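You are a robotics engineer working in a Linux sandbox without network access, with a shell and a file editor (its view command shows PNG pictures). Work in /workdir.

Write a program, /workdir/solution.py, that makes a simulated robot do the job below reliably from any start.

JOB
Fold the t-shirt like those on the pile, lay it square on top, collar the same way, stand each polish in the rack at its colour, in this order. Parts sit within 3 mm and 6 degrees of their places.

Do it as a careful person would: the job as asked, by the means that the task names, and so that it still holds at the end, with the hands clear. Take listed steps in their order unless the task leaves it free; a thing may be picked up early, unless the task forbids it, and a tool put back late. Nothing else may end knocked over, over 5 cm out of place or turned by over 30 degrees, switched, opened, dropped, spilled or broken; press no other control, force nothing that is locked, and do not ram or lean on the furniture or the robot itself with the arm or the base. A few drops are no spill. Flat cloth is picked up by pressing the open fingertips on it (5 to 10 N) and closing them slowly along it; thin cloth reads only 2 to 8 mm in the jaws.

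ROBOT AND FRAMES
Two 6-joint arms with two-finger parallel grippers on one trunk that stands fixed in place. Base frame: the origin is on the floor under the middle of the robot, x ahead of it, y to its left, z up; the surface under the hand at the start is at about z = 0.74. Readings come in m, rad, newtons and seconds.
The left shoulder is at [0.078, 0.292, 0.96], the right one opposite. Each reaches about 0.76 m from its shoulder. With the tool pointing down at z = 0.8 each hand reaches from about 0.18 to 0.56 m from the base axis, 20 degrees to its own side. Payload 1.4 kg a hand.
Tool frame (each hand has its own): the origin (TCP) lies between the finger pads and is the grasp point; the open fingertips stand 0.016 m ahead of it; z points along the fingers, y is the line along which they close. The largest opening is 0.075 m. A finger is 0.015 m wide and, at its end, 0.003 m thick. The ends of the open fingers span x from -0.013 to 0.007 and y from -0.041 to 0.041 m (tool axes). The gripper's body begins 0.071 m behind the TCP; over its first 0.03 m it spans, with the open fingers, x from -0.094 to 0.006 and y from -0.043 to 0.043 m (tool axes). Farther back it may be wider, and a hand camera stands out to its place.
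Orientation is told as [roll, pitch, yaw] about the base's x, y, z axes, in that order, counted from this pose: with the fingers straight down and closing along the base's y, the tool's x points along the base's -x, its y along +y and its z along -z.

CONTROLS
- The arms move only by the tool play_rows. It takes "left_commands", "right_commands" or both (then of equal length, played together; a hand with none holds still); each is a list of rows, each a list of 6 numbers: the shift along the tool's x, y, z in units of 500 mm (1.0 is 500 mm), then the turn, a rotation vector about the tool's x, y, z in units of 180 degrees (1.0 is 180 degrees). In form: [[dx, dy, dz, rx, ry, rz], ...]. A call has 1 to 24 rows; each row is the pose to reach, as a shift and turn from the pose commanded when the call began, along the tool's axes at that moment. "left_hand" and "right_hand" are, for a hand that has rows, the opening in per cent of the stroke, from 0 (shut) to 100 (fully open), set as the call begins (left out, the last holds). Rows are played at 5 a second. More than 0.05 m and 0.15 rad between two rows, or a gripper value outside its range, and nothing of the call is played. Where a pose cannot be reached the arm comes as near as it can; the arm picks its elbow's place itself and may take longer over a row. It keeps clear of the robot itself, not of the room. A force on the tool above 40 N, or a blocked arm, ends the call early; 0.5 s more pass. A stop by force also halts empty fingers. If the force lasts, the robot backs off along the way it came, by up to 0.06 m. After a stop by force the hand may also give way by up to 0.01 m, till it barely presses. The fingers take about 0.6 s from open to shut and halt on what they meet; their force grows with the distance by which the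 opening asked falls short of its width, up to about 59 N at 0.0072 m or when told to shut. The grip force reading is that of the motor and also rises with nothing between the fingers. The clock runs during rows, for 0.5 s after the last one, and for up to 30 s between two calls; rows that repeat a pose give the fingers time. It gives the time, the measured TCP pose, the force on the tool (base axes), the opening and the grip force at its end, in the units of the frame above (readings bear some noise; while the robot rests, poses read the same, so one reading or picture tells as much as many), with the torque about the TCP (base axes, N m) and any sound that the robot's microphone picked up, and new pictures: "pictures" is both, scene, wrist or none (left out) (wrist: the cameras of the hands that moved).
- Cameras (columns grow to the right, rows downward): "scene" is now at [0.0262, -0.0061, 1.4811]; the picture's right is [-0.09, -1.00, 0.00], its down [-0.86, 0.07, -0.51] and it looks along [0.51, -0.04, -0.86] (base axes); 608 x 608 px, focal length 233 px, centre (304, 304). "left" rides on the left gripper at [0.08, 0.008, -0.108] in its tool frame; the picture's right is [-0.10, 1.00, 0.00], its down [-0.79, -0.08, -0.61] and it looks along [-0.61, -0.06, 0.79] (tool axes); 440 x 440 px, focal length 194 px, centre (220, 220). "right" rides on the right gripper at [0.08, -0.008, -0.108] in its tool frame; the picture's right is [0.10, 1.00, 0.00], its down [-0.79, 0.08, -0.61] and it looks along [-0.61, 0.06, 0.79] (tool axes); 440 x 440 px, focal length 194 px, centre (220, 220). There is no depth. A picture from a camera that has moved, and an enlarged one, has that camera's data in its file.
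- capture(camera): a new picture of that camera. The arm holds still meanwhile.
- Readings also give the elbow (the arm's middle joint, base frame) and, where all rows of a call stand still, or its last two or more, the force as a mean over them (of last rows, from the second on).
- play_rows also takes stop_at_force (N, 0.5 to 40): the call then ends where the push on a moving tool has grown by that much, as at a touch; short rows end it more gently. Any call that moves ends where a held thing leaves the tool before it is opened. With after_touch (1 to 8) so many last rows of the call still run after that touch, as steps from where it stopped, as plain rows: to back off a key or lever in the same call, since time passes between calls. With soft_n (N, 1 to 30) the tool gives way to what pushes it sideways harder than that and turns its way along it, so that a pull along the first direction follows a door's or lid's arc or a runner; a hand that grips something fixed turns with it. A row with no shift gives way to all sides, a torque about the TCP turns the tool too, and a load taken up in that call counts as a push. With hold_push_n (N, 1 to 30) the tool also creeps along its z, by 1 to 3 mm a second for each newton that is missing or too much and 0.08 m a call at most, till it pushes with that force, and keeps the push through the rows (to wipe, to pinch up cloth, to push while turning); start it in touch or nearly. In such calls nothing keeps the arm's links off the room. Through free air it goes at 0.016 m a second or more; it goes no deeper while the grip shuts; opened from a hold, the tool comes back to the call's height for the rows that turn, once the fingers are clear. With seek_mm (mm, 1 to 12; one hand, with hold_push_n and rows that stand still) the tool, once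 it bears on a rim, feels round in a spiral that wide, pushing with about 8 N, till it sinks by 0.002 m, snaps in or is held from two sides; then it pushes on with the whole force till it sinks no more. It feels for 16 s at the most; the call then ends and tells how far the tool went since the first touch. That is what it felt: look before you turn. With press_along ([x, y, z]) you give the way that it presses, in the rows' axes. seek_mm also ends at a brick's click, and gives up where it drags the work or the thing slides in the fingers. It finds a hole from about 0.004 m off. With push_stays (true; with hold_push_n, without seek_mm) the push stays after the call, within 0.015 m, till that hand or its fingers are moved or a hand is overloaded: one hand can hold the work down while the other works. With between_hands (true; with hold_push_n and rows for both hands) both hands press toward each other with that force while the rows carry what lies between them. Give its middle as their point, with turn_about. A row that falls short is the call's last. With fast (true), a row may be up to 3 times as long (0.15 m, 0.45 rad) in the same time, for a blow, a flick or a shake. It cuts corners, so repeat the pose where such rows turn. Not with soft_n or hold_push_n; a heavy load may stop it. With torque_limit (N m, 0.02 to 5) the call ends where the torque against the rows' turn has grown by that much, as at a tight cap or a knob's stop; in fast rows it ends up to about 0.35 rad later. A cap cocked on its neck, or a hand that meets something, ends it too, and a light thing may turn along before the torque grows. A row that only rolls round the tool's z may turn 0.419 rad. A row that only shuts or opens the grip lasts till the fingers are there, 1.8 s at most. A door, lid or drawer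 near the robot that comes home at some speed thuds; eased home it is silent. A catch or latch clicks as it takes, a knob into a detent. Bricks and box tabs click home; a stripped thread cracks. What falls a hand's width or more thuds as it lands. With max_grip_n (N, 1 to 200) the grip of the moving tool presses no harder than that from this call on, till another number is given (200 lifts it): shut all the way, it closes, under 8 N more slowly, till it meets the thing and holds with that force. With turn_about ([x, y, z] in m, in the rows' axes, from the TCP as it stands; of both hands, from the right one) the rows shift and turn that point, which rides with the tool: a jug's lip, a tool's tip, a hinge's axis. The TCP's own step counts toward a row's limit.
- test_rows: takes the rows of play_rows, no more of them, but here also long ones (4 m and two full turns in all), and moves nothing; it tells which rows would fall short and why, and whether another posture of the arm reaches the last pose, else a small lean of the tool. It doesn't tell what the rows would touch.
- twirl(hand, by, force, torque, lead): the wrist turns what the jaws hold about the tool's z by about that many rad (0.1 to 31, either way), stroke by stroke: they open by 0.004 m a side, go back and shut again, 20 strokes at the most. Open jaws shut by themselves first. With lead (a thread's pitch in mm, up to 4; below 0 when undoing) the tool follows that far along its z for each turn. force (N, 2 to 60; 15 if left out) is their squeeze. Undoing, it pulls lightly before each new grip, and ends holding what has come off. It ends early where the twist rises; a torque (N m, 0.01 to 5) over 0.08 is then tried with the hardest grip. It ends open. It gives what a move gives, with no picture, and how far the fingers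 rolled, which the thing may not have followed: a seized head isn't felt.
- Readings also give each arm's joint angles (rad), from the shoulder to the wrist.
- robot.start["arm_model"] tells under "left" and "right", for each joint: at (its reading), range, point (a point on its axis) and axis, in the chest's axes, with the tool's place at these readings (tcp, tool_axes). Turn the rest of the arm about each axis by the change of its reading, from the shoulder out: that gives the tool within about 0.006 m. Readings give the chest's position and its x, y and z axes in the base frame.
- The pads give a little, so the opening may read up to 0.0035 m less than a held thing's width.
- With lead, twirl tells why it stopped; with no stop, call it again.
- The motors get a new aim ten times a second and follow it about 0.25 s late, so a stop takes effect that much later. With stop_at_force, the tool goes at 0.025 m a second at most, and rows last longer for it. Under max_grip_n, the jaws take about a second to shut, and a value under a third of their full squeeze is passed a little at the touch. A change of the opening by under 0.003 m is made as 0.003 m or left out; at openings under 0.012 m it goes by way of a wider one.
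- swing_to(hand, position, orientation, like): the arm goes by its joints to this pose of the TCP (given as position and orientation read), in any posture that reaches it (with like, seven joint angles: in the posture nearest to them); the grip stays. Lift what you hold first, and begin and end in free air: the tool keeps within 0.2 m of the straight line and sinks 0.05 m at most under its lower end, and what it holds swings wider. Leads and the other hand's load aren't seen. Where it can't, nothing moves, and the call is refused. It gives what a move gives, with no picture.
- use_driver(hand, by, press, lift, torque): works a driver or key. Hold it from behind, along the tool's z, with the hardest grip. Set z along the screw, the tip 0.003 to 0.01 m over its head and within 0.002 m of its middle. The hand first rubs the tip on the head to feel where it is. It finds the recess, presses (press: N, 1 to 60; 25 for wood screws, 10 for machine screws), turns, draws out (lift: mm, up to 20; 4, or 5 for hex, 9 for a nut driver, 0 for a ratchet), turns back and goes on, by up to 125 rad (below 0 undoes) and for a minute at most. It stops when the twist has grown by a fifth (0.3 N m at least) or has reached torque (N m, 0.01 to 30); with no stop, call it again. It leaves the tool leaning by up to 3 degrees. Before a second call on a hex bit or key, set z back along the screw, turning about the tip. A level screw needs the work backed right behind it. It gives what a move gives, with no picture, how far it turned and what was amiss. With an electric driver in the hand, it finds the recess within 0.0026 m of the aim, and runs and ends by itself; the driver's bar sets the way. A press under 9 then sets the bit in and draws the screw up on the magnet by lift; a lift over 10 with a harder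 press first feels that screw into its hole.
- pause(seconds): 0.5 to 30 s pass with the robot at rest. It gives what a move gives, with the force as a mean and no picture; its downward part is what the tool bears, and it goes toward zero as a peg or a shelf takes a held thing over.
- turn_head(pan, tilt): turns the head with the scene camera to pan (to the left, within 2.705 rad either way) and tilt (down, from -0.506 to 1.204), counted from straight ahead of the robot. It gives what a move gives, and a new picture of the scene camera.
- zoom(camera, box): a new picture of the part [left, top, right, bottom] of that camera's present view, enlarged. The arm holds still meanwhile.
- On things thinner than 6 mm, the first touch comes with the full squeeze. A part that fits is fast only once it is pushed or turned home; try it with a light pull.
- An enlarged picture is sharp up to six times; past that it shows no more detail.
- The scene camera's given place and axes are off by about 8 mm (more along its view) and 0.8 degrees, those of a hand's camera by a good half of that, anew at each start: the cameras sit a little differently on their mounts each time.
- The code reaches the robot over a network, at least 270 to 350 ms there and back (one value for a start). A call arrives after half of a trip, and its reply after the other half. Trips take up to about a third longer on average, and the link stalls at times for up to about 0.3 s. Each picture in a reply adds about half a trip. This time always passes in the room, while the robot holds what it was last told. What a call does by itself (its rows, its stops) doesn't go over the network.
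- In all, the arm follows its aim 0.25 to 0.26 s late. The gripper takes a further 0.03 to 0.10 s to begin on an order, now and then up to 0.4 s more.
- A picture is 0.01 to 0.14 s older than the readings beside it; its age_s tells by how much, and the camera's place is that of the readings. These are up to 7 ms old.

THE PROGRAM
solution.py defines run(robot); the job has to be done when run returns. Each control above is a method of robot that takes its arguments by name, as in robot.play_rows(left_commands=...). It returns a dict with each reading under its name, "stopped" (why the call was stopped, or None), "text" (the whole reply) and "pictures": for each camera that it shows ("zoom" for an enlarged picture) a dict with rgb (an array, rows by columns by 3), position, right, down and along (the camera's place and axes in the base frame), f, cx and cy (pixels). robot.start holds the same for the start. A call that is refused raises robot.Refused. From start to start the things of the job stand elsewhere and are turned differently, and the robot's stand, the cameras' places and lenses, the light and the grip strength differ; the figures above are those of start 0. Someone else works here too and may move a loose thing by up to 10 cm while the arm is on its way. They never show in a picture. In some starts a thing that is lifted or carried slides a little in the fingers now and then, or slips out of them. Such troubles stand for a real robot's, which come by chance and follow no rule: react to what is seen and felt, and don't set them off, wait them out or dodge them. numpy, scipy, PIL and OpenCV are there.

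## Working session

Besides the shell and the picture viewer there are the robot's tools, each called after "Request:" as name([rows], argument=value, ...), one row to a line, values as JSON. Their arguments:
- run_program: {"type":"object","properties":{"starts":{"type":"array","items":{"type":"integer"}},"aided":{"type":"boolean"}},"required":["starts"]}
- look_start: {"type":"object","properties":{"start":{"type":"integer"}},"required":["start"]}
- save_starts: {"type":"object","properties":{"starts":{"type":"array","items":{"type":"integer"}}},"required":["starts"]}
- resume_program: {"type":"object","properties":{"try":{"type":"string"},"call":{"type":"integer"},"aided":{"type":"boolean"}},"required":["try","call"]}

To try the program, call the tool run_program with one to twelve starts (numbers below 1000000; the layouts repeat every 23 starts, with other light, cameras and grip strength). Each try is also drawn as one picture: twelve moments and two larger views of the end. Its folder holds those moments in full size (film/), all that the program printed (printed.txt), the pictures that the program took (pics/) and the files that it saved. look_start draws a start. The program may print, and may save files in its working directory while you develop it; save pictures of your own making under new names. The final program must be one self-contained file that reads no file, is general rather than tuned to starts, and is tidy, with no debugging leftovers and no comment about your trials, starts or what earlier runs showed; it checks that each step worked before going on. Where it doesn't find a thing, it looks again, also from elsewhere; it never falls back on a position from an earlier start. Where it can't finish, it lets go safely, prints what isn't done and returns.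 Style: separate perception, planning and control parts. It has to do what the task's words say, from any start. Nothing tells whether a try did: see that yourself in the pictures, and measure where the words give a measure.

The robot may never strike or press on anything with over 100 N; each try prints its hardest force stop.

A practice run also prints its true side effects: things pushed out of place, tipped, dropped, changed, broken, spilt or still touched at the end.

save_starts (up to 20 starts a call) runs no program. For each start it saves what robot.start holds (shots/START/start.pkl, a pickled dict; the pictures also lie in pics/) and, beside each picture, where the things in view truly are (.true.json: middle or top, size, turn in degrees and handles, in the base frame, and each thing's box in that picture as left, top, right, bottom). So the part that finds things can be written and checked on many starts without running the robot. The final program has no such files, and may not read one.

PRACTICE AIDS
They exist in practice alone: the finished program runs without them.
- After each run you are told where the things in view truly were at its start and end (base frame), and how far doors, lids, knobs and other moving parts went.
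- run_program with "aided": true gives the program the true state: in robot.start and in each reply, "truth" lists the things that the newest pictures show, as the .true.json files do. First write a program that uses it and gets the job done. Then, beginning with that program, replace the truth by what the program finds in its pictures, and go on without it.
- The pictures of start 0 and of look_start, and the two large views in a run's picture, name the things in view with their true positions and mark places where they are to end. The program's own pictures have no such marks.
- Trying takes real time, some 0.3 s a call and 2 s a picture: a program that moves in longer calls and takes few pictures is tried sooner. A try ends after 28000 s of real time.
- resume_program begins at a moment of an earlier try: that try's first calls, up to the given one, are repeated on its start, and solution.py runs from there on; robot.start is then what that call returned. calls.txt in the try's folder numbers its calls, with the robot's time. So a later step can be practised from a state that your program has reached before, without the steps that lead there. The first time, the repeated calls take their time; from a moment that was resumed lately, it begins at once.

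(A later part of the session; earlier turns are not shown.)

View /workdir/m0.png

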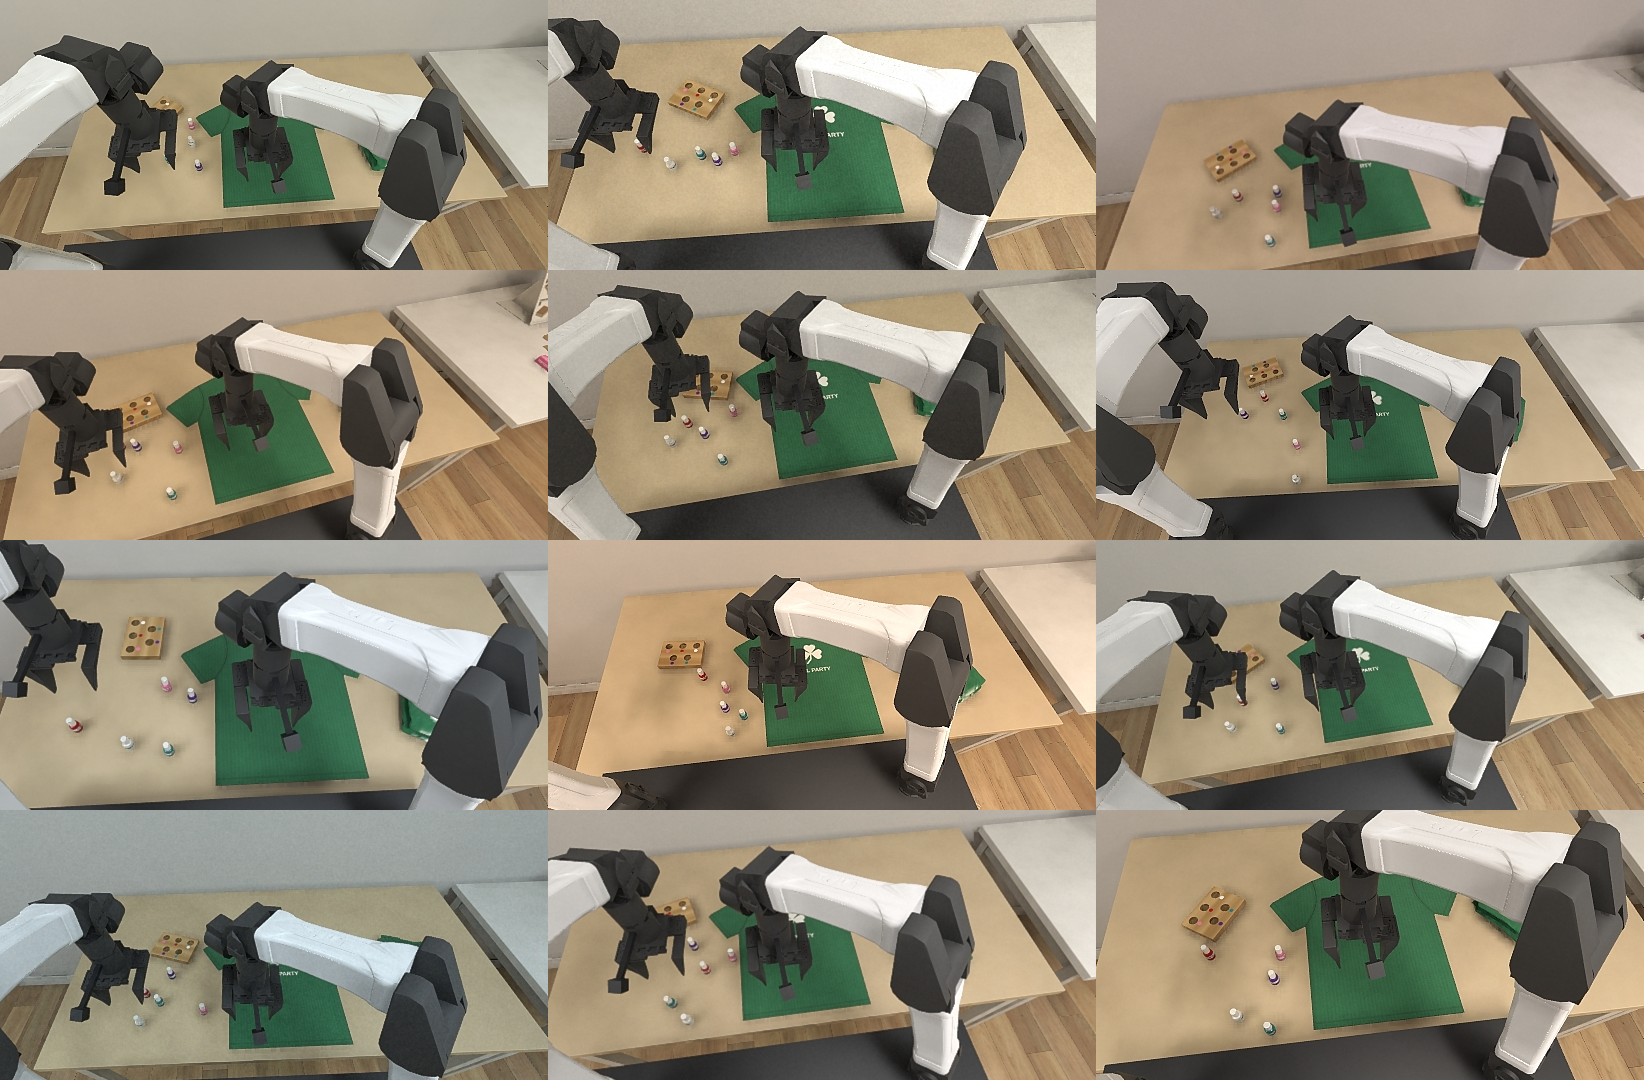

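```bash
cd /workdir; cat > solution.py <<'E'
import numpy as np, pickle
def run(robot):
    print([m for m in dir(robot) if not m.startswith('_')])
    r=robot.swing_to(hand='right',position=[0.10,-0.62,1.0],orientation=[0,0,-1.2]); print(r['text'])
    r=robot.swing_to(hand='left',position=[0.10,0.62,1.0],orientation=[0,0,1.2]); print(r['text'])
    r=robot.turn_head(pan=-0.15,tilt=1.0); print(r['text'])
    p=r['pictures']['scene']
    def proj(P):
        d=np.array(P)-np.array(p['position']); z=d@p['along']
        return np.array([p['cx']+p['f']*(d@p['right'])/z,p['cy']+p['f']*(d@p['down'])/z])
    print(r.get('truth'))
    for t in r['truth']['things'] if isinstance(r['truth'],dict) else r['truth']:
        if 'polish' in t['name'] : continue
        u,v=proj(t['centre']); h=130 if t['name']=='green t-shirt' else 55
        z=robot.zoom(camera='scene',box=[int(u-h),int(v-h),int(u+h),int(v+h)])
        print(z['text'],{k:(v if k!='rgb' else v.shape) for k,v in z['pictures']['zoom'].items()})
E
```

```text
(no output)
```

Request:
run_program(starts=[0], aided=true)

```text
start 0: the program ran to its end; ended at 8 s after 7 calls; force stops 0; side effects: none; picture: runs/004_start0/film.png
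truly, at the start (base frame, m): green t-shirt middle [0.524, -0.14, 0.742], its own corners (two of the hem, then the upper outer ends) [[0.264, 0.042, 0.742], [0.264, -0.322, 0.743], [0.651, -0.415, 0.743], [0.651, 0.134, 0.743]], the middle of its top edge [0.748, -0.14, 0.742], 100% lying open; party rack middle [0.665, 0.279, 0.75], turned -38.0 degrees; party polish middle [0.597, 0.154, 0.766], turned -81.0 degrees; party polish middle [0.514, 0.343, 0.766], turned 145.0 degrees; party polish middle [0.514, 0.15, 0.766], turned -52.0 degrees; party polish middle [0.415, 0.123, 0.766], turned -143.0 degrees; party polish middle [0.452, 0.228, 0.766], turned 179.0 degrees
truly, at the end (base frame, m): green t-shirt middle [0.524, -0.14, 0.742], its own corners (two of the hem, then the upper outer ends) [[0.264, 0.042, 0.742], [0.264, -0.322, 0.743], [0.651, -0.415, 0.743], [0.651, 0.134, 0.743]], the middle of its top edge [0.748, -0.14, 0.742], 100% lying open; party rack middle [0.665, 0.279, 0.75], turned -38.0 degrees; party polish middle [0.597, 0.154, 0.766], turned -81.0 degrees; party polish middle [0.514, 0.343, 0.766], turned 145.0 degrees; party polish middle [0.514, 0.15, 0.766], turned -52.0 degrees; party polish middle [0.415, 0.123, 0.766], turned -143.0 degrees; party polish middle [0.452, 0.228, 0.766], turned 179.0 degrees; folded green t-shirt middle [0.472, -0.57, 0.771], turned -85.0 degrees; folded green t-shirt middle [0.473, -0.563, 0.75], turned -87.0 degrees
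.322, 0.743], [0.651, -0.415, 0.743], [0.651, 0.134, 0.743]], 'lies_open': 1.0, 'neck': [0.748, -0.14, 0.742]}, {'name': 'party rack', 'centre': [0.665, 0.279, 0.75], 'size': [0.15, 0.11, 0.02], 'yaw': -38.0, 'tilt': 0, 'foot_top_z': [0.74, 0.76]}, {'name': 'party polish', 'centre': [0.597, 0.154, 0.766], 'size': [0.024, 0.024, 0.052], 'yaw': -81.0, 'tilt': 0, 'foot_top_z': [0.74, 0.792]}, {'name': 'party polish', 'centre': [0.514, 0.343, 0.766], 'size': [0.024, 0.024, 0.052], 'yaw': 145.0, 'tilt': 0, 'foot_top_z': [0.74, 0.792]}, {'name': 'party polish', 'centre': [0.514, 0.15, 0.766], 'size': [0.024, 0.024, 0.052], 'yaw': -52.0, 'tilt': 0, 'foot_top_z': [0.74, 0.792]}, {'name': 'party polish', 'centre': [0.415, 0.123, 0.766], 'size': [0.024, 0.024, 0.052], 'yaw': -143.0, 'tilt': 0, 'foot_top_z': [0.74, 0.792]}, {'name': 'party polish', 'centre': [0.452, 0.228, 0.766], 'size': [0.024, 0.024, 0.052], 'yaw': 179.0, 'tilt': 0, 'foot_top_z': [0.74, 0.792]}, {'name': 'folded green t-shirt', 'centre': [0.472, -0.57, 0.771], 'size': [0.215, 0.244, 0.021], 'yaw': -85.0, 'tilt': 0, 'foot_top_z': [0.761, 0.781]}, {'name': 'folded green t-shirt', 'centre': [0.473, -0.563, 0.75], 'size': [0.215, 0.244, 0.021], 'yaw': -87.0, 'tilt': 0, 'foot_top_z': [0.738, 0.762]}]
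2.34 times; it has an f, cx and cy of its own {'position': array([ 0.0283, -0.0111,  1.4838]), 'right': array([-0.1476, -0.989 ,  0.    ]), 'down': array([-0.8334,  0.1244, -0.5386]), 'along': array([ 0.5327, -0.0795, -0.8426]), 'f': 544.1, 'cx': 271.3, 'cy': 322.7, 'age_s': 0.041, 'rgb': (608, 608, 3)}
5.53 times; it has an f, cx and cy of its own {'position': array([ 0.0283, -0.0111,  1.4838]), 'right': array([-0.1476, -0.989 ,  0.    ]), 'down': array([-0.8334,  0.1244, -0.5386]), 'along': array([ 0.5327, -0.0795, -0.8426]), 'f': 1286.1, 'cx': 829.1, 'cy': 442.2, 'age_s': 0.019, 'rgb': (608, 608, 3)}
5.53 times; it has an f, cx and cy of its own {'position': array([ 0.0283, -0.0111,  1.4838]), 'right': array([-0.1476, -0.989 ,  0.    ]), 'down': array([-0.8334,  0.1244, -0.5386]), 'along': array([ 0.5327, -0.0795, -0.8426]), 'f': 1286.1, 'cx': -403.5, 'cy': 386.9, 'age_s': 0.021, 'rgb': (608, 608, 3)}
5.53 times; it has an f, cx and cy of its own {'position': array([ 0.0283, -0.0111,  1.4838]), 'right': array([-0.1476, -0.989 ,  0.    ]), 'down': array([-0.8334,  0.1244, -0.5386]), 'along': array([ 0.5327, -0.0795, -0.8426]), 'f': 1286.1, 'cx': -381.4, 'cy': 370.3, 'age_s': 0.046, 'rgb': (608, 608, 3)}
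```

```bash
cd /workdir; ls -R runs/004_start0; head -c 3500 runs/004_start0/printed.txt; cat runs/004_start0/calls.txt
```

```text
runs/004_start0:
calls.txt
film
film.png
pics
printed.txt
solution.py

runs/004_start0/film:
00_0s.png
01_0s.png
02_0s.png
03_6s.png
04_6s.png
05_6s.png
06_6s.png
07_6s.png
08_6s.png
09_8s.png
10_8s.png
11_8s.png

runs/004_start0/pics:
000_left.json
000_left.png
000_right.json
000_right.png
000_scene.json
000_scene.png
003_scene.json
003_scene.png
004_zoom.json
004_zoom.png
005_zoom.json
005_zoom.png
006_zoom.json
006_zoom.png
007_zoom.json
007_zoom.png
['Refused', 'start']
clock: 2.3
left_position: [0.2795, 0.1815, 1.0261]
left_orientation: [0.014, 0.016, -0.003]
left_ft_force: [0.6, -0.7, -0.1]
left_wrist_torque: [0.02, 0.01, 0.02]
left_finger_gap: 0.0749
left_finger_force: 0.0
left_joint angles: [0.426, 0.094, 0.0, 1.546, 1.52, 1.576, 0.422]
left_elbow: [0.1009, 0.281, 1.223]
right_position: [0.1003, -0.622, 0.9996]
right_orientation: [-0.007, -0.007, -1.197]
right_ft_force: [0.2, -1.5, -0.1]
right_wrist_torque: [-0.02, 0.03, -0.06]
right_finger_gap: 0.0749
right_finger_force: 0.0
right_joint angles: [-1.414, 0.37, 0.0, 1.306, 1.459, 1.576, -0.216]
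right_elbow: [0.0779, -0.414, 1.206]
chest position: [0.0, 0.0, 0.96]
chest axes: [[1.0, -0.0002, 0.0], [0.0002, 1.0, 0.0], [0.0, 0.0, 1.0]]
head pan, tilt: [-0.086, 1.038]
clock: 4.5
left_position: [0.0991, 0.6191, 1.0012]
left_orientation: [0.007, -0.012, 1.206]
left_ft_force: [0.8, -3.0, -1.5]
left_wrist_torque: [0.02, 0.01, -0.03]
left_finger_gap: 0.0749
left_finger_force: 0.0
left_joint angles: [-1.417, 0.354, 0.0, 1.319, 1.456, 1.574, -0.213]
left_elbow: [0.077, 0.4099, 1.208]
right_position: [0.1001, -0.6221, 0.9995]
right_orientation: [-0.007, -0.007, -1.199]
right_ft_force: [0.6, -1.1, 0.7]
right_wrist_torque: [0.0, 0.01, -0.03]
right_finger_gap: 0.0749
right_finger_force: 0.0
right_joint angles: [-1.415, 0.37, 0.0, 1.306, 1.457, 1.576, -0.216]
right_elbow: [0.0779, -0.414, 1.206]
chest position: [0.0001, 0.0, 0.96]
chest axes: [[1.0, 0.0002, 0.0], [-0.0002, 1.0, 0.0001], [0.0, -0.0001, 1.0]]
head pan, tilt: [-0.086, 1.038]
clock: 5.8
left_position: [0.0992, 0.6192, 1.0012]
left_orientation: [0.007, -0.01, 1.204]
left_ft_force: [-1.0, -7.6, -4.2]
left_wrist_torque: [0.11, 0.04, 0.03]
left_finger_gap: 0.0749
left_finger_force: 0.1
left_joint angles: [-1.417, 0.354, 0.0, 1.319, 1.456, 1.574, -0.213]
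left_elbow: [0.077, 0.4099, 1.208]
right_position: [0.1001, -0.6221, 0.9995]
right_orientation: [-0.007, -0.007, -1.199]
right_ft_force: [1.4, -1.0, -0.4]
right_wrist_torque: [-0.04, 0.03, -0.06]
right_finger_gap: 0.0749
right_finger_force: 0.1
right_joint angles: [-1.415, 0.37, 0.0, 1.306, 1.457, 1.576, -0.216]
right_elbow: [0.0779, -0.414, 1.206]
chest position: [0.0001, 0.0, 0.96]
chest axes: [[1.0, 0.0, 0.0], [0.0, 1.0, 0.0], [0.0, 0.0, 1.0]]
head pan, tilt: [-0.148, 1.002]
[{'name': 'green t-shirt', 'centre': [0.524, -0.14, 0.742], 'corners': [[0.264, -0.322, 0.743], [0.651, -0.415, 0.743], [0.651, 0.134, 0.743], [0.264, 0.042, 0.742]], 'top_z': 0.747, 'own_corners': [[0.264, 0.042, 0.742], [0.264, -0.322, 0.743], [0.651, -0.415, 0.743], [0.651, 0.134, 0.743]], 'lies_open': 1.0, 'neck': [0.748, -0.14, 0.742]}, {'name': 'party rack', 'centre': [0.665, 0.279, 0.75], 'size': [0.15, 0.11, 0.02], 'yaw': -38.0, 'tilt': 0, 'foot_top_z': [0.74, 0.76]}, {'name': 'party polish', 'centre': [0.597, 0.154, 0.766], 'size': [0.024, 0.024, 0.052], 'yaw': -81.0, 'tilt': 0, 'foot_top_z': [0.74, 0.792]}, {'name': 'party polish', 'centre': [0.514, 0.343, 0.766], 'size': [0.024, 0.024, 0.052], 'yaw': 145.0, 'tilt': 0, 'foot_top_z': [0.74, 0.792]}, {'name': 'party polish', 'centre': [0.514, 0.15, 0.766], 'size': [0.024, 0.024, 0.052], 'yaw': -52.0, 'tilt': 0, 'foot_top_z': [0.74, 0.792]}, {'name': 'party polish', 'centre': [0.415, 0.123, 0.766], 'size': [0.024, 0.024, 0.052], 'yaw': -143.0, 'tilt': 0, 'foot_top_z': [0.74, 0.792]}, {'name': 'party polish', 'centre': [0.452, 0.228, 0.766], 'size': [0.024, 0.024, 0.052], 'yaw': 179.0, 'tilt': 0, 'foot_top_1 2.3 s swing_to
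2 4.5 s swing_to
3 5.8 s turn_head
4 6.3 s zoom
5 6.8 s zoom
6 7.3 s zoom
7 7.8 s zoom
```

View /workdir/runs/004_start0/film.png

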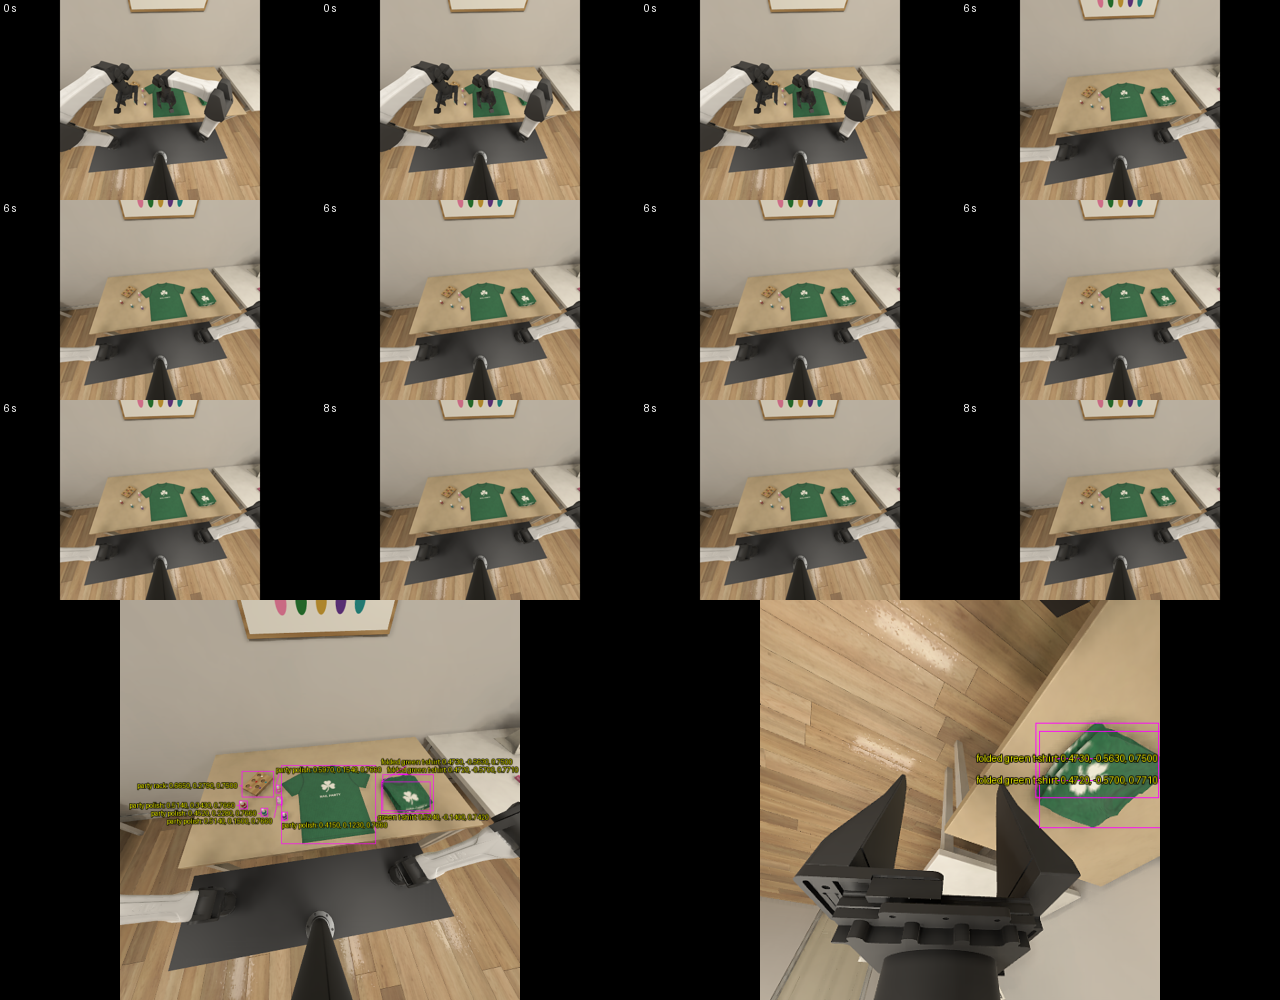

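```bash
cd /workdir; cat > mont.py <<'E'
import sys
from PIL import Image, ImageDraw
import os
def mont(files,out,cols=3,size=None):
    ims=[Image.open(f).convert('RGB') for f in files]
    if size: ims=[i.resize((size,int(size*i.height/i.width)),Image.LANCZOS) for i in ims]
    w=max(i.width for i in ims);h=max(i.height for i in ims)
    rows=(len(ims)+cols-1)//cols
    M=Image.new('RGB',(w*min(cols,len(ims)),h*rows))
    for k,(i,f) in enumerate(zip(ims,files)):
        ImageDraw.Draw(i).text((3,3),'/'.join(f.split('/')[-3::2]),fill=(255,0,0))
        M.paste(i,(k%cols*w,k//cols*h))
    M.save(out)
if __name__=='__main__':
    mont(sys.argv[3:],'/workdir/m.png',int(sys.argv[1]),int(sys.argv[2]) or None)
E
python3 mont.py 3 0 runs/004_start0/pics/00[456]_zoom.png
```

```text
(no output)
```

View /workdir/m.png

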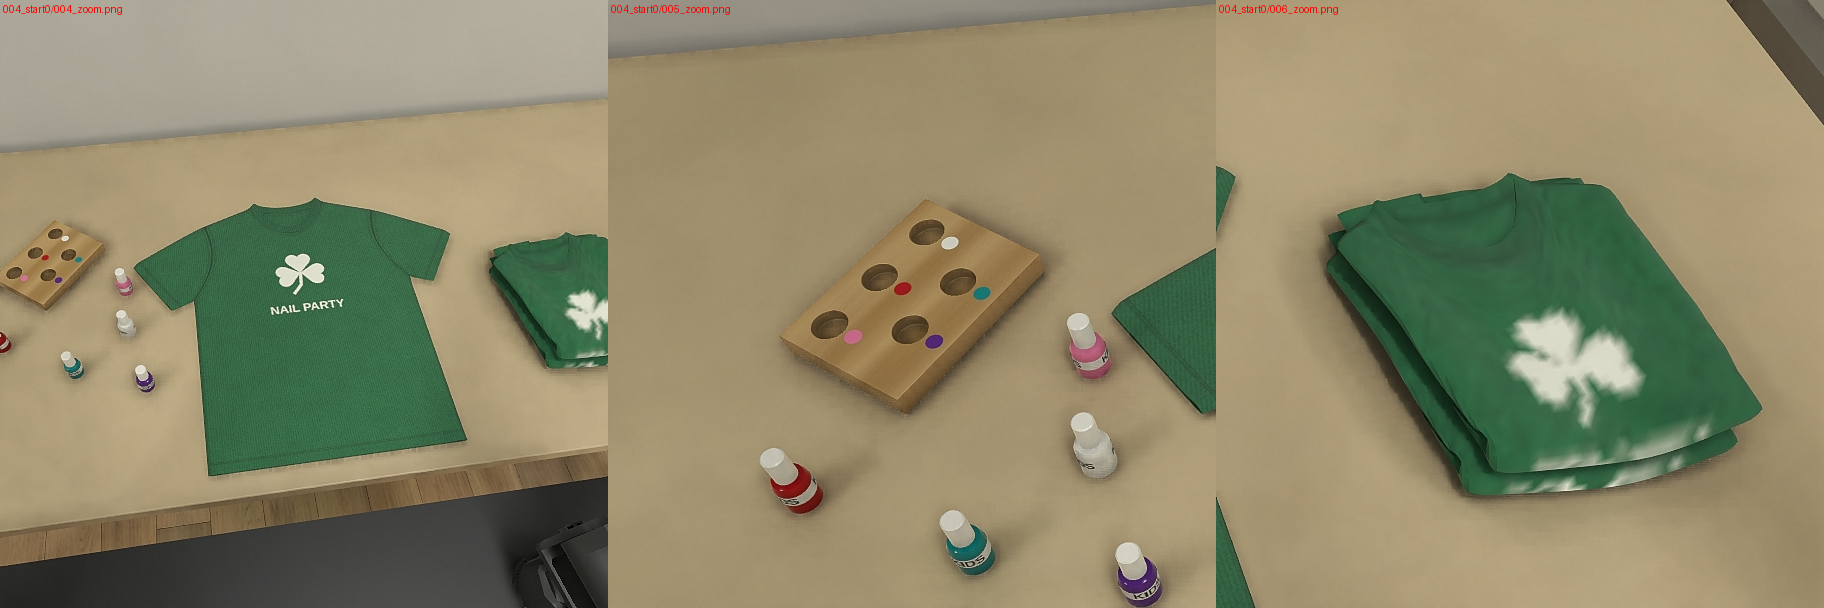

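```bash
cd /workdir; cat > kin.py <<'E'
import numpy as np, pickle
from scipy.spatial.transform import Rotation as Rot
from scipy.optimize import least_squares
d=pickle.load(open('/workdir/shots/0/start.pkl','rb'))
M=d['arm_model']; CH=np.array([0,0,0.96])
R0=np.diag([-1.,1,-1])
IDX=[0,1,3,4,5,6]
def fk(side,q,pts=False):
    m=M[side]; R=np.eye(3); t=np.zeros(3); P=[]
    for k,i in enumerate(IDX):
        p=np.array(m['point'][i]); a=np.array(m['axis'][i]); a/=np.linalg.norm(a)
        P.append(R@p+t+CH)
        Ri=Rot.from_rotvec(a*(q[k]-m['at'][i])).as_matrix()
        t=R@(p-Ri@p)+t; R=R@Ri
    out=R@np.array(m['tcp'])+t+CH, R@np.array(m['tool_axes']).T
    return out+(P,) if pts else out
def ik(side,p,R,q0=None):
    m=M[side]; lo=np.array([m['range'][i][0] for i in IDX]); hi=np.array([m['range'][i][1] for i in IDX])
    if q0 is None: q0=np.array([m['at'][i] for i in IDX]); q0[3]=0.8
    def f(q):
        a,b=fk(side,q); return np.r_[a-p,0.2*Rot.from_matrix(R.T@b).as_rotvec()]
    s=least_squares(f,np.clip(q0,lo+1e-3,hi-1e-3),bounds=(lo,hi))
    return s.x,np.linalg.norm(s.fun)
if __name__=='__main__':
    for z in [0.755,0.85,0.95,1.05,1.15,1.25,1.3]:
        print('z',z)
        for r in [0.15,0.2,0.3,0.4,0.5,0.53,0.55,0.58,0.6,0.63,0.66,0.69,0.72,0.75]:
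            ok=[]
            for lean in range(-30,121,10):
                q,e=ik('right',np.array([0.06+r,-0.3,z]),Rot.from_euler('y',-lean,degrees=True).as_matrix()@R0)
                if e<1e-3: ok.append(lean)
            print('  r',r,(min(ok),max(ok)) if ok else None,end='')
        print()
E
time python3 kin.py
```

```text
z 0.755
  r 0.15 (-30, 20)  r 0.2 (-30, 30)  r 0.3 (-30, 50)  r 0.4 (-20, 60)  r 0.5 (10, 70)  r 0.53 (10, 80)  r 0.55 (20, 80)  r 0.58 (30, 90)  r 0.6 (30, 90)  r 0.63 (40, 90)  r 0.66 (50, 100)  r 0.69 (50, 110)  r 0.72 (60, 100)  r 0.75 (80, 90)
z 0.85
  r 0.15 (-30, 40)  r 0.2 (-30, 40)  r 0.3 (-30, 60)  r 0.4 (-10, 70)  r 0.5 (10, 80)  r 0.53 (20, 90)  r 0.55 (20, 90)  r 0.58 (30, 90)  r 0.6 (30, 90)  r 0.63 (40, 100)  r 0.66 (50, 100)  r 0.69 (60, 110)  r 0.72 (60, 120)  r 0.75 (80, 110)
z 0.95
  r 0.15 (-30, 50)  r 0.2 (-20, 70)  r 0.3 (-10, 80)  r 0.4 (0, 90)  r 0.5 (20, 90)  r 0.53 (30, 100)  r 0.55 (30, 100)  r 0.58 (40, 100)  r 0.6 (40, 100)  r 0.63 (50, 110)  r 0.66 (50, 110)  r 0.69 (60, 120)  r 0.72 (70, 120)  r 0.75 (80, 120)
z 1.05
  r 0.15 (10, 70)  r 0.2 (10, 80)  r 0.3 (10, 100)  r 0.4 (20, 100)  r 0.5 (30, 110)  r 0.53 (40, 110)  r 0.55 (40, 110)  r 0.58 (50, 110)  r 0.6 (50, 110)  r 0.63 (60, 120)  r 0.66 (60, 120)  r 0.69 (70, 120)  r 0.72 (80, 120)  r 0.75 (90, 120)
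z 1.15
  r 0.15 (40, 90)  r 0.2 (40, 100)  r 0.3 (30, 120)  r 0.4 (40, 120)  r 0.5 (50, 120)  r 0.53 (60, 120)  r 0.55 (60, 120)  r 0.58 (60, 120)  r 0.6 (70, 120)  r 0.63 (70, 120)  r 0.66 (80, 120)  r 0.69 (90, 120)  r 0.72 (90, 120)  r 0.75 (110, 120)
z 1.25
  r 0.15 (60, 120)  r 0.2 (60, 120)  r 0.3 (50, 120)  r 0.4 (60, 120)  r 0.5 (70, 120)  r 0.53 (70, 120)  r 0.55 (80, 120)  r 0.58 (80, 120)  r 0.6 (80, 120)  r 0.63 (90, 120)  r 0.66 (100, 120)  r 0.69 (100, 120)  r 0.72 (120, 120)  r 0.75 None
z 1.3
  r 0.15 (70, 120)  r 0.2 (70, 120)  r 0.3 (60, 120)  r 0.4 (70, 120)  r 0.5 (80, 120)  r 0.53 (80, 120)  r 0.55 (90, 120)  r 0.58 (90, 120)  r 0.6 (90, 120)  r 0.63 (100, 120)  r 0.66 (110, 120)  r 0.69 (120, 120)  r 0.72 None  r 0.75 None
real	0m30.906s
user	0m30.451s
sys	0m0.172s
```

```bash
cd /workdir; cat > lib0.py <<'E'
import numpy as np, pickle, time, cv2
from scipy.spatial.transform import Rotation as Rot, Slerp
np.set_printoptions(precision=4,suppress=True,linewidth=200)
R0=np.diag([-1.,1,-1]); TZ=0.74
BASE={'left':np.array([0.06,0.3]),'right':np.array([0.06,-0.3])}
def rpy2R(o): return Rot.from_euler('xyz',o).as_matrix()@R0
def R2rpy(R): return Rot.from_matrix(R@R0).as_euler('xyz')
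def ori(side,p,yaw=0,lean=0):
    """yaw of the closing line, lean outward along the arm's plane (deg)"""
    a=np.arctan2(p[1]-BASE[side][1],p[0]-BASE[side][0])
    ax=np.array([np.sin(a),-np.cos(a),0])
    return Rot.from_rotvec(ax*np.radians(lean)).as_matrix()@Rot.from_euler('z',yaw,degrees=True).as_matrix()@R0
def ori2(yaw=0,lean=0):
    return Rot.from_euler('ZY',[yaw,-lean],degrees=True).as_matrix()@R0
def proj(p,P):
    d=np.asarray(P,float)-p['position']; z=d@p['along']
    return np.stack([p['cx']+p['f']*(d@p['right'])/z,p['cy']+p['f']*(d@p['down'])/z],-1)
class Bot:
    def __init__(s,robot):
        s.r=robot; s.last=robot.start; s.cmd={}
        for h in BASE: s.cmd[h]=s.meas(h)
    def meas(s,h): return np.array(s.last[h+'_position']),rpy2R(s.last[h+'_orientation'])
    def log(s,tag,hs):
        r=s.last
        for h in hs:
            p,R=s.meas(h); cp,cR=s.cmd[h]
            print(f"{r['clock']:6.1f} {tag} {h[0]} p",p,'err',np.round(1000*(p-cp),1),'rot',np.round(Rot.from_matrix(R@cR.T).as_rotvec(degrees=True),1),'F',r[h+'_ft_force'],'gap',r[h+'_finger_gap'],r[h+'_finger_force'],r['stopped'] or '')
    def swing(s,h,p,R):
        s.last=s.r.swing_to(hand=h,position=list(map(float,p)),orientation=list(map(float,R2rpy(R)))); s.cmd[h]=(np.array(p,float),R); s.log('swing',[h])
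    def rows(s,poses,tag='',grip=None,**kw):
        a={}
        for h,L in poses.items():
            p0,Q=s.cmd[h]
            a[h+'_commands']=[[float(v) for v in np.r_[Q.T@(p-p0)/0.5,Rot.from_matrix(Q.T@R).as_rotvec()/np.pi]] for p,R in L]
            if grip and h in grip: a[h+'_hand']=grip[h]
        s.last=s.r.play_rows(**a,**kw)
        for h,L in poses.items(): s.cmd[h]=L[-1]
        s.log(tag,poses)
        return s.last
    def move(s,way,tag='',step=0.03,turn=0.12,grip=None,**kw):
        """way: hand -> list of (p,R), equal length"""
        out={h:[] for h in way}; prev={h:s.cmd[h] for h in way}
        for k in range(len(next(iter(way.values())))):
            n=1
            for h in way:
                p,R=way[h][k]; p=np.array(p,float); R=prev[h][1] if R is None else R
                n=max(n,int(np.ceil(np.linalg.norm(p-prev[h][0])/step)),int(np.ceil(Rot.from_matrix(R@prev[h][1].T).magnitude()/turn)))
            for h in way:
                p,R=way[h][k]; p=np.array(p,float); R=prev[h][1] if R is None else R
                rv=Rot.from_matrix(R@prev[h][1].T).as_rotvec()
                for i in range(1,n+1): out[h].append((prev[h][0]+(p-prev[h][0])*i/n,Rot.from_rotvec(rv*i/n).as_matrix()@prev[h][1]))
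                prev[h]=(p,R)
        N=len(next(iter(out.values())))
        for i in range(0,N,24):
            k2=dict(kw)
            if i+24<N: k2.pop('pictures',None)
            r=s.rows({h:L[i:i+24] for h,L in out.items()},tag,grip if i==0 else None,**k2)
            if r['stopped']: break
        return r
    def hold(s,hs,n,tag='hold',**kw): return s.rows({h:[s.cmd[h]]*n for h in hs},tag,**kw)
    def truth(s,name='green t-shirt'):
        return [t for t in s.last.get('truth',[]) if t['name']==name]
    def look(s,c=(0.5,-0.14,0.8),half=130):
        if not hasattr(s,'cam'): s.cam=s.r.capture(camera='scene')['pictures']['scene']
        u,v=proj(s.cam,c); u=np.clip(u,half,608-half); v=np.clip(v,half,608-half)
        r=s.r.zoom(camera='scene',box=[int(u-half),int(v-half),int(u+half),int(v+half)])
        for t in r.get('truth',[]):
            if t['name']=='green t-shirt': print('   truth',{k:v for k,v in t.items() if k not in('name','box','corners')})
        return r['pictures']['zoom']
E
cat > e1.py <<'E'
def run(robot):
    b=Bot(robot)
    b.cam=robot.start['pictures']['scene']
    t=b.truth()[0]; cl,cr=np.array(t['own_corners'][:2])
    G={'left':cl+[0.02,-0.075,0],'right':cr+[0.02,0.075,0]}
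    b.move({h:[([G[h][0],G[h][1],0.80],ori2(0,0))] for h in G},'above',pictures='both')
    for h in G:
        p,R=b.cmd[h]
        r=b.move({h:[(p-[0,0,0.03],R)]},'near')
        r=b.hold([h],10,'press',hold_push_n=7); print(r['text'])
        r=b.hold([h],10,'pinch',hold_push_n=7,grip={h:0},pictures='wrist'); print(r['text'])
    b.look()
    for h in G: b.cmd[h]=b.meas(h)
    b.move({h:[(b.cmd[h][0]+[0,0,0.1],None)] for h in G},'lift',pictures='wrist')
    b.look()
    b.move({h:[([0.33,G[h][1],1.05],ori2(0,40)),([0.38,G[h][1],1.27],ori2(0,80))] for h in G},'lift',pictures='both')
    b.look(half=200)
E
cat lib0.py e1.py > solution.py
```

```text
(no output)
```

Request:
run_program(starts=[0], aided=true)

```text
start 0: the program ran to its end; ended at 35 s after 12 calls; force stops 0; side effects: party tee is still touched; picture: runs/005_start0/film.png
truly, at the start (base frame, m): green t-shirt middle [0.524, -0.14, 0.742], its own corners (two of the hem, then the upper outer ends) [[0.264, 0.042, 0.742], [0.264, -0.322, 0.743], [0.651, -0.415, 0.743], [0.651, 0.134, 0.743]], the middle of its top edge [0.748, -0.14, 0.742], 100% lying open; party rack middle [0.665, 0.279, 0.75], turned -38.0 degrees; party polish middle [0.597, 0.154, 0.766], turned -81.0 degrees; party polish middle [0.514, 0.343, 0.766], turned 145.0 degrees; party polish middle [0.514, 0.15, 0.766], turned -52.0 degrees; party polish middle [0.415, 0.123, 0.766], turned -143.0 degrees; party polish middle [0.452, 0.228, 0.766], turned 179.0 degrees
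truly, at the end (base frame, m): green t-shirt middle [0.407, -0.155, 1.055], its own corners (two of the hem, then the upper outer ends) [[0.383, -0.061, 1.208], [0.398, -0.239, 1.21], [0.368, -0.274, 0.909], [0.381, -0.002, 0.898]], the middle of its top edge [0.392, -0.181, 0.832], 14% lying open; party polish middle [0.514, 0.15, 0.766], turned -52.0 degrees; party polish middle [0.415, 0.123, 0.766], turned -143.0 degrees; party polish middle [0.452, 0.228, 0.766], turned 179.0 degrees
t angles: [0.199, 0.414, 0.0, 2.344, 0.38, 1.578, 0.197]
right_elbow: [0.1838, -0.2752, 1.202]
right joints allow a turn about the tool's z of: [1.92, -2.443]
chest position: [0.0, 0.0001, 0.96]
chest axes: [[1.0, 0.0, 0.0002], [0.0, 1.0, -0.0001], [-0.0002, 0.0001, 1.0]]
head pan, tilt: [-0.086, 1.038]
  27.2 pinch r p [ 0.2855 -0.2435  0.7561] err [  1.5   3.5 -13.9] rot [ 0.7  0.3 -0.2] F [-0.5, 0.4, 11.2] gap 0.0053 9.9 
clock: 27.2
left_position: [0.2872, -0.0402, 0.7594]
left_orientation: [-0.033, -0.008, -0.004]
left_ft_force: [-1.2, 3.0, 9.1]
left_mean force: [-1.57, 2.91, 8.97]
left_wrist_torque: [0.02, -0.06, 0.04]
left_finger_gap: 0.0036
left_finger_force: 18.4
left_joint angles: [0.892, 0.836, 0.0, 1.55, 0.724, 1.557, 0.89]
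left_elbow: [0.1951, 0.1319, 1.137]
right_position: [0.2855, -0.2435, 0.7561]
right_orientation: [0.012, 0.005, -0.004]
right_ft_force: [-0.5, 0.4, 11.2]
right_mean force: [0.09, 0.24, 11.0]
right_wrist_torque: [-0.05, -0.01, 0.0]
right_finger_gap: 0.0053
right_finger_force: 9.9
right_joint angles: [0.199, 0.424, 0.0, 2.334, 0.389, 1.557, 0.202]
right_elbow: [0.1859, -0.275, 1.2012]
right joints allow a turn about the tool's z of: [1.92, -2.443]
chest position: [-0.0001, 0.0001, 0.96]
chest axes: [[1.0, 0.0, 0.0002], [0.0, 1.0, -0.0001], [-0.0002, 0.0001, 1.0]]
head pan, tilt: [-0.086, 1.038]
   truth {'centre': [0.516, -0.142, 0.743], 'top_z': 0.765, 'own_corners': [[0.255, -0.006, 0.743], [0.267, -0.274, 0.754], [0.635, -0.412, 0.742], [0.636, 0.131, 0.743]], 'lies_open': 0.97, 'neck': [0.74, -0.141, 0.742]}
  29.4 lift l p [ 0.2842 -0.0409  0.8365] err [ -3.   -0.7 -22.9] rot [0.8 0.6 0.3] F [1.1, -2.9, -3.7] gap 0.0036 17.9 
  29.4 lift r p [ 0.2843 -0.2447  0.8445] err [ -1.2  -1.2 -11.6] rot [ 0.5 -0.1 -0.1] F [-1.2, 0.7, -2.7] gap 0.0048 7.7 
   truth {'centre': [0.499, -0.147, 0.759], 'top_z': 0.852, 'own_corners': [[0.244, -0.042, 0.778], [0.261, -0.242, 0.799], [0.614, -0.415, 0.742], [0.615, 0.126, 0.742]], 'lies_open': 0.9, 'neck': [0.72, -0.146, 0.742]}
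  34.2 lift l p [ 0.3797 -0.0455  1.2422] err [ -0.3 -12.5 -27.8] rot [ 2.   1.2 -0.3] F [1.4, -4.9, 4.1] gap 0.0036 17.4 
  34.2 lift r p [ 0.3748 -0.2395  1.2543] err [ -5.2   7.5 -15.7] rot [-0.6  0.7  1. ] F [1.8, -1.1, 3.1] gap 0.0048 8.5 
   truth {'centre': [0.402, -0.155, 1.055], 'top_z': 1.277, 'own_corners': [[0.382, -0.061, 1.207], [0.398, -0.239, 1.21], [0.366, -0.262, 0.908], [0.364, -0.019, 0.898]], 'lies_open': 0.13, 'neck': [0.39, -0.181, 0.832]}
```

```bash
cd /workdir; grep -E '^ +[0-9]+\.[0-9] |truth' runs/005_start0/printed.txt; ls runs/005_start0/pics/*.png; python3 mont.py 4 450 $(ls runs/005_start0/pics/*.png | tail -n +4)
```

```text
   2.9 above l p [ 0.2859 -0.0298  0.801 ] err [1.9 3.2 1. ] rot [0.2 0.3 0.1] F [-4.9, 6.9, 1.4] gap 0.0749 0.0 
   2.9 above r p [ 0.2861 -0.2472  0.8024] err [ 2.1 -0.2  2.4] rot [-0.4 -0.4  0.1] F [-0.2, 0.4, 1.5] gap 0.0749 0.1 
   4.6 near l p [ 0.2844 -0.0322  0.7703] err [0.4 0.8 0.3] rot [-0.1  0.1  0. ] F [0.4, -0.1, 1.1] gap 0.0749 0.0 
   7.5 press l p [ 0.2845 -0.0331  0.7627] err [ 0.5 -0.1 -7.3] rot [-0.2 -0.   0.1] F [-1.1, 1.0, 7.4] gap 0.0749 0.0 
  15.1 pinch l p [ 0.2844 -0.0335  0.7601] err [ 0.4 -0.5 -9.9] rot [-0.3  0.1 -0.2] F [-2.3, 4.3, 10.1] gap 0.0036 18.9 
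  16.5 near r p [ 0.2852 -0.2468  0.7732] err [1.2 0.2 3.2] rot [-0.4 -0.4  0.1] F [-0.7, -0.5, 1.2] gap 0.0749 0.1 
  19.4 press r p [ 0.2853 -0.2469  0.7565] err [  1.3   0.1 -13.5] rot [-0.3 -0.3  0.1] F [-2.3, -0.6, 8.0] gap 0.0749 0.0 
  27.2 pinch r p [ 0.2855 -0.2435  0.7561] err [  1.5   3.5 -13.9] rot [ 0.7  0.3 -0.2] F [-0.5, 0.4, 11.2] gap 0.0053 9.9 
   truth {'centre': [0.516, -0.142, 0.743], 'top_z': 0.765, 'own_corners': [[0.255, -0.006, 0.743], [0.267, -0.274, 0.754], [0.635, -0.412, 0.742], [0.636, 0.131, 0.743]], 'lies_open': 0.97, 'neck': [0.74, -0.141, 0.742]}
  29.4 lift l p [ 0.2842 -0.0409  0.8365] err [ -3.   -0.7 -22.9] rot [0.8 0.6 0.3] F [1.1, -2.9, -3.7] gap 0.0036 17.9 
  29.4 lift r p [ 0.2843 -0.2447  0.8445] err [ -1.2  -1.2 -11.6] rot [ 0.5 -0.1 -0.1] F [-1.2, 0.7, -2.7] gap 0.0048 7.7 
   truth {'centre': [0.499, -0.147, 0.759], 'top_z': 0.852, 'own_corners': [[0.244, -0.042, 0.778], [0.261, -0.242, 0.799], [0.614, -0.415, 0.742], [0.615, 0.126, 0.742]], 'lies_open': 0.9, 'neck': [0.72, -0.146, 0.742]}
  34.2 lift l p [ 0.3797 -0.0455  1.2422] err [ -0.3 -12.5 -27.8] rot [ 2.   1.2 -0.3] F [1.4, -4.9, 4.1] gap 0.0036 17.4 
  34.2 lift r p [ 0.3748 -0.2395  1.2543] err [ -5.2   7.5 -15.7] rot [-0.6  0.7  1. ] F [1.8, -1.1, 3.1] gap 0.0048 8.5 
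   truth {'centre': [0.402, -0.155, 1.055], 'top_z': 1.277, 'own_corners': [[0.382, -0.061, 1.207], [0.398, -0.239, 1.21], [0.366, -0.262, 0.908], [0.364, -0.019, 0.898]], 'lies_open': 0.13, 'neck': [0.39, -0.181, 0.832]}
runs/005_start0/pics/000_left.png
runs/005_start0/pics/000_right.png
runs/005_start0/pics/000_scene.png
runs/005_start0/pics/001_left.png
runs/005_start0/pics/001_right.png
runs/005_start0/pics/001_scene.png
runs/005_start0/pics/004_left.png
runs/005_start0/pics/008_right.png
runs/005_start0/pics/010_zoom.png
runs/005_start0/pics/011_left.png
runs/005_start0/pics/011_right.png
runs/005_start0/pics/012_zoom.png
runs/005_start0/pics/013_left.png
runs/005_start0/pics/013_right.png
runs/005_start0/pics/013_scene.png
runs/005_start0/pics/014_zoom.png
```

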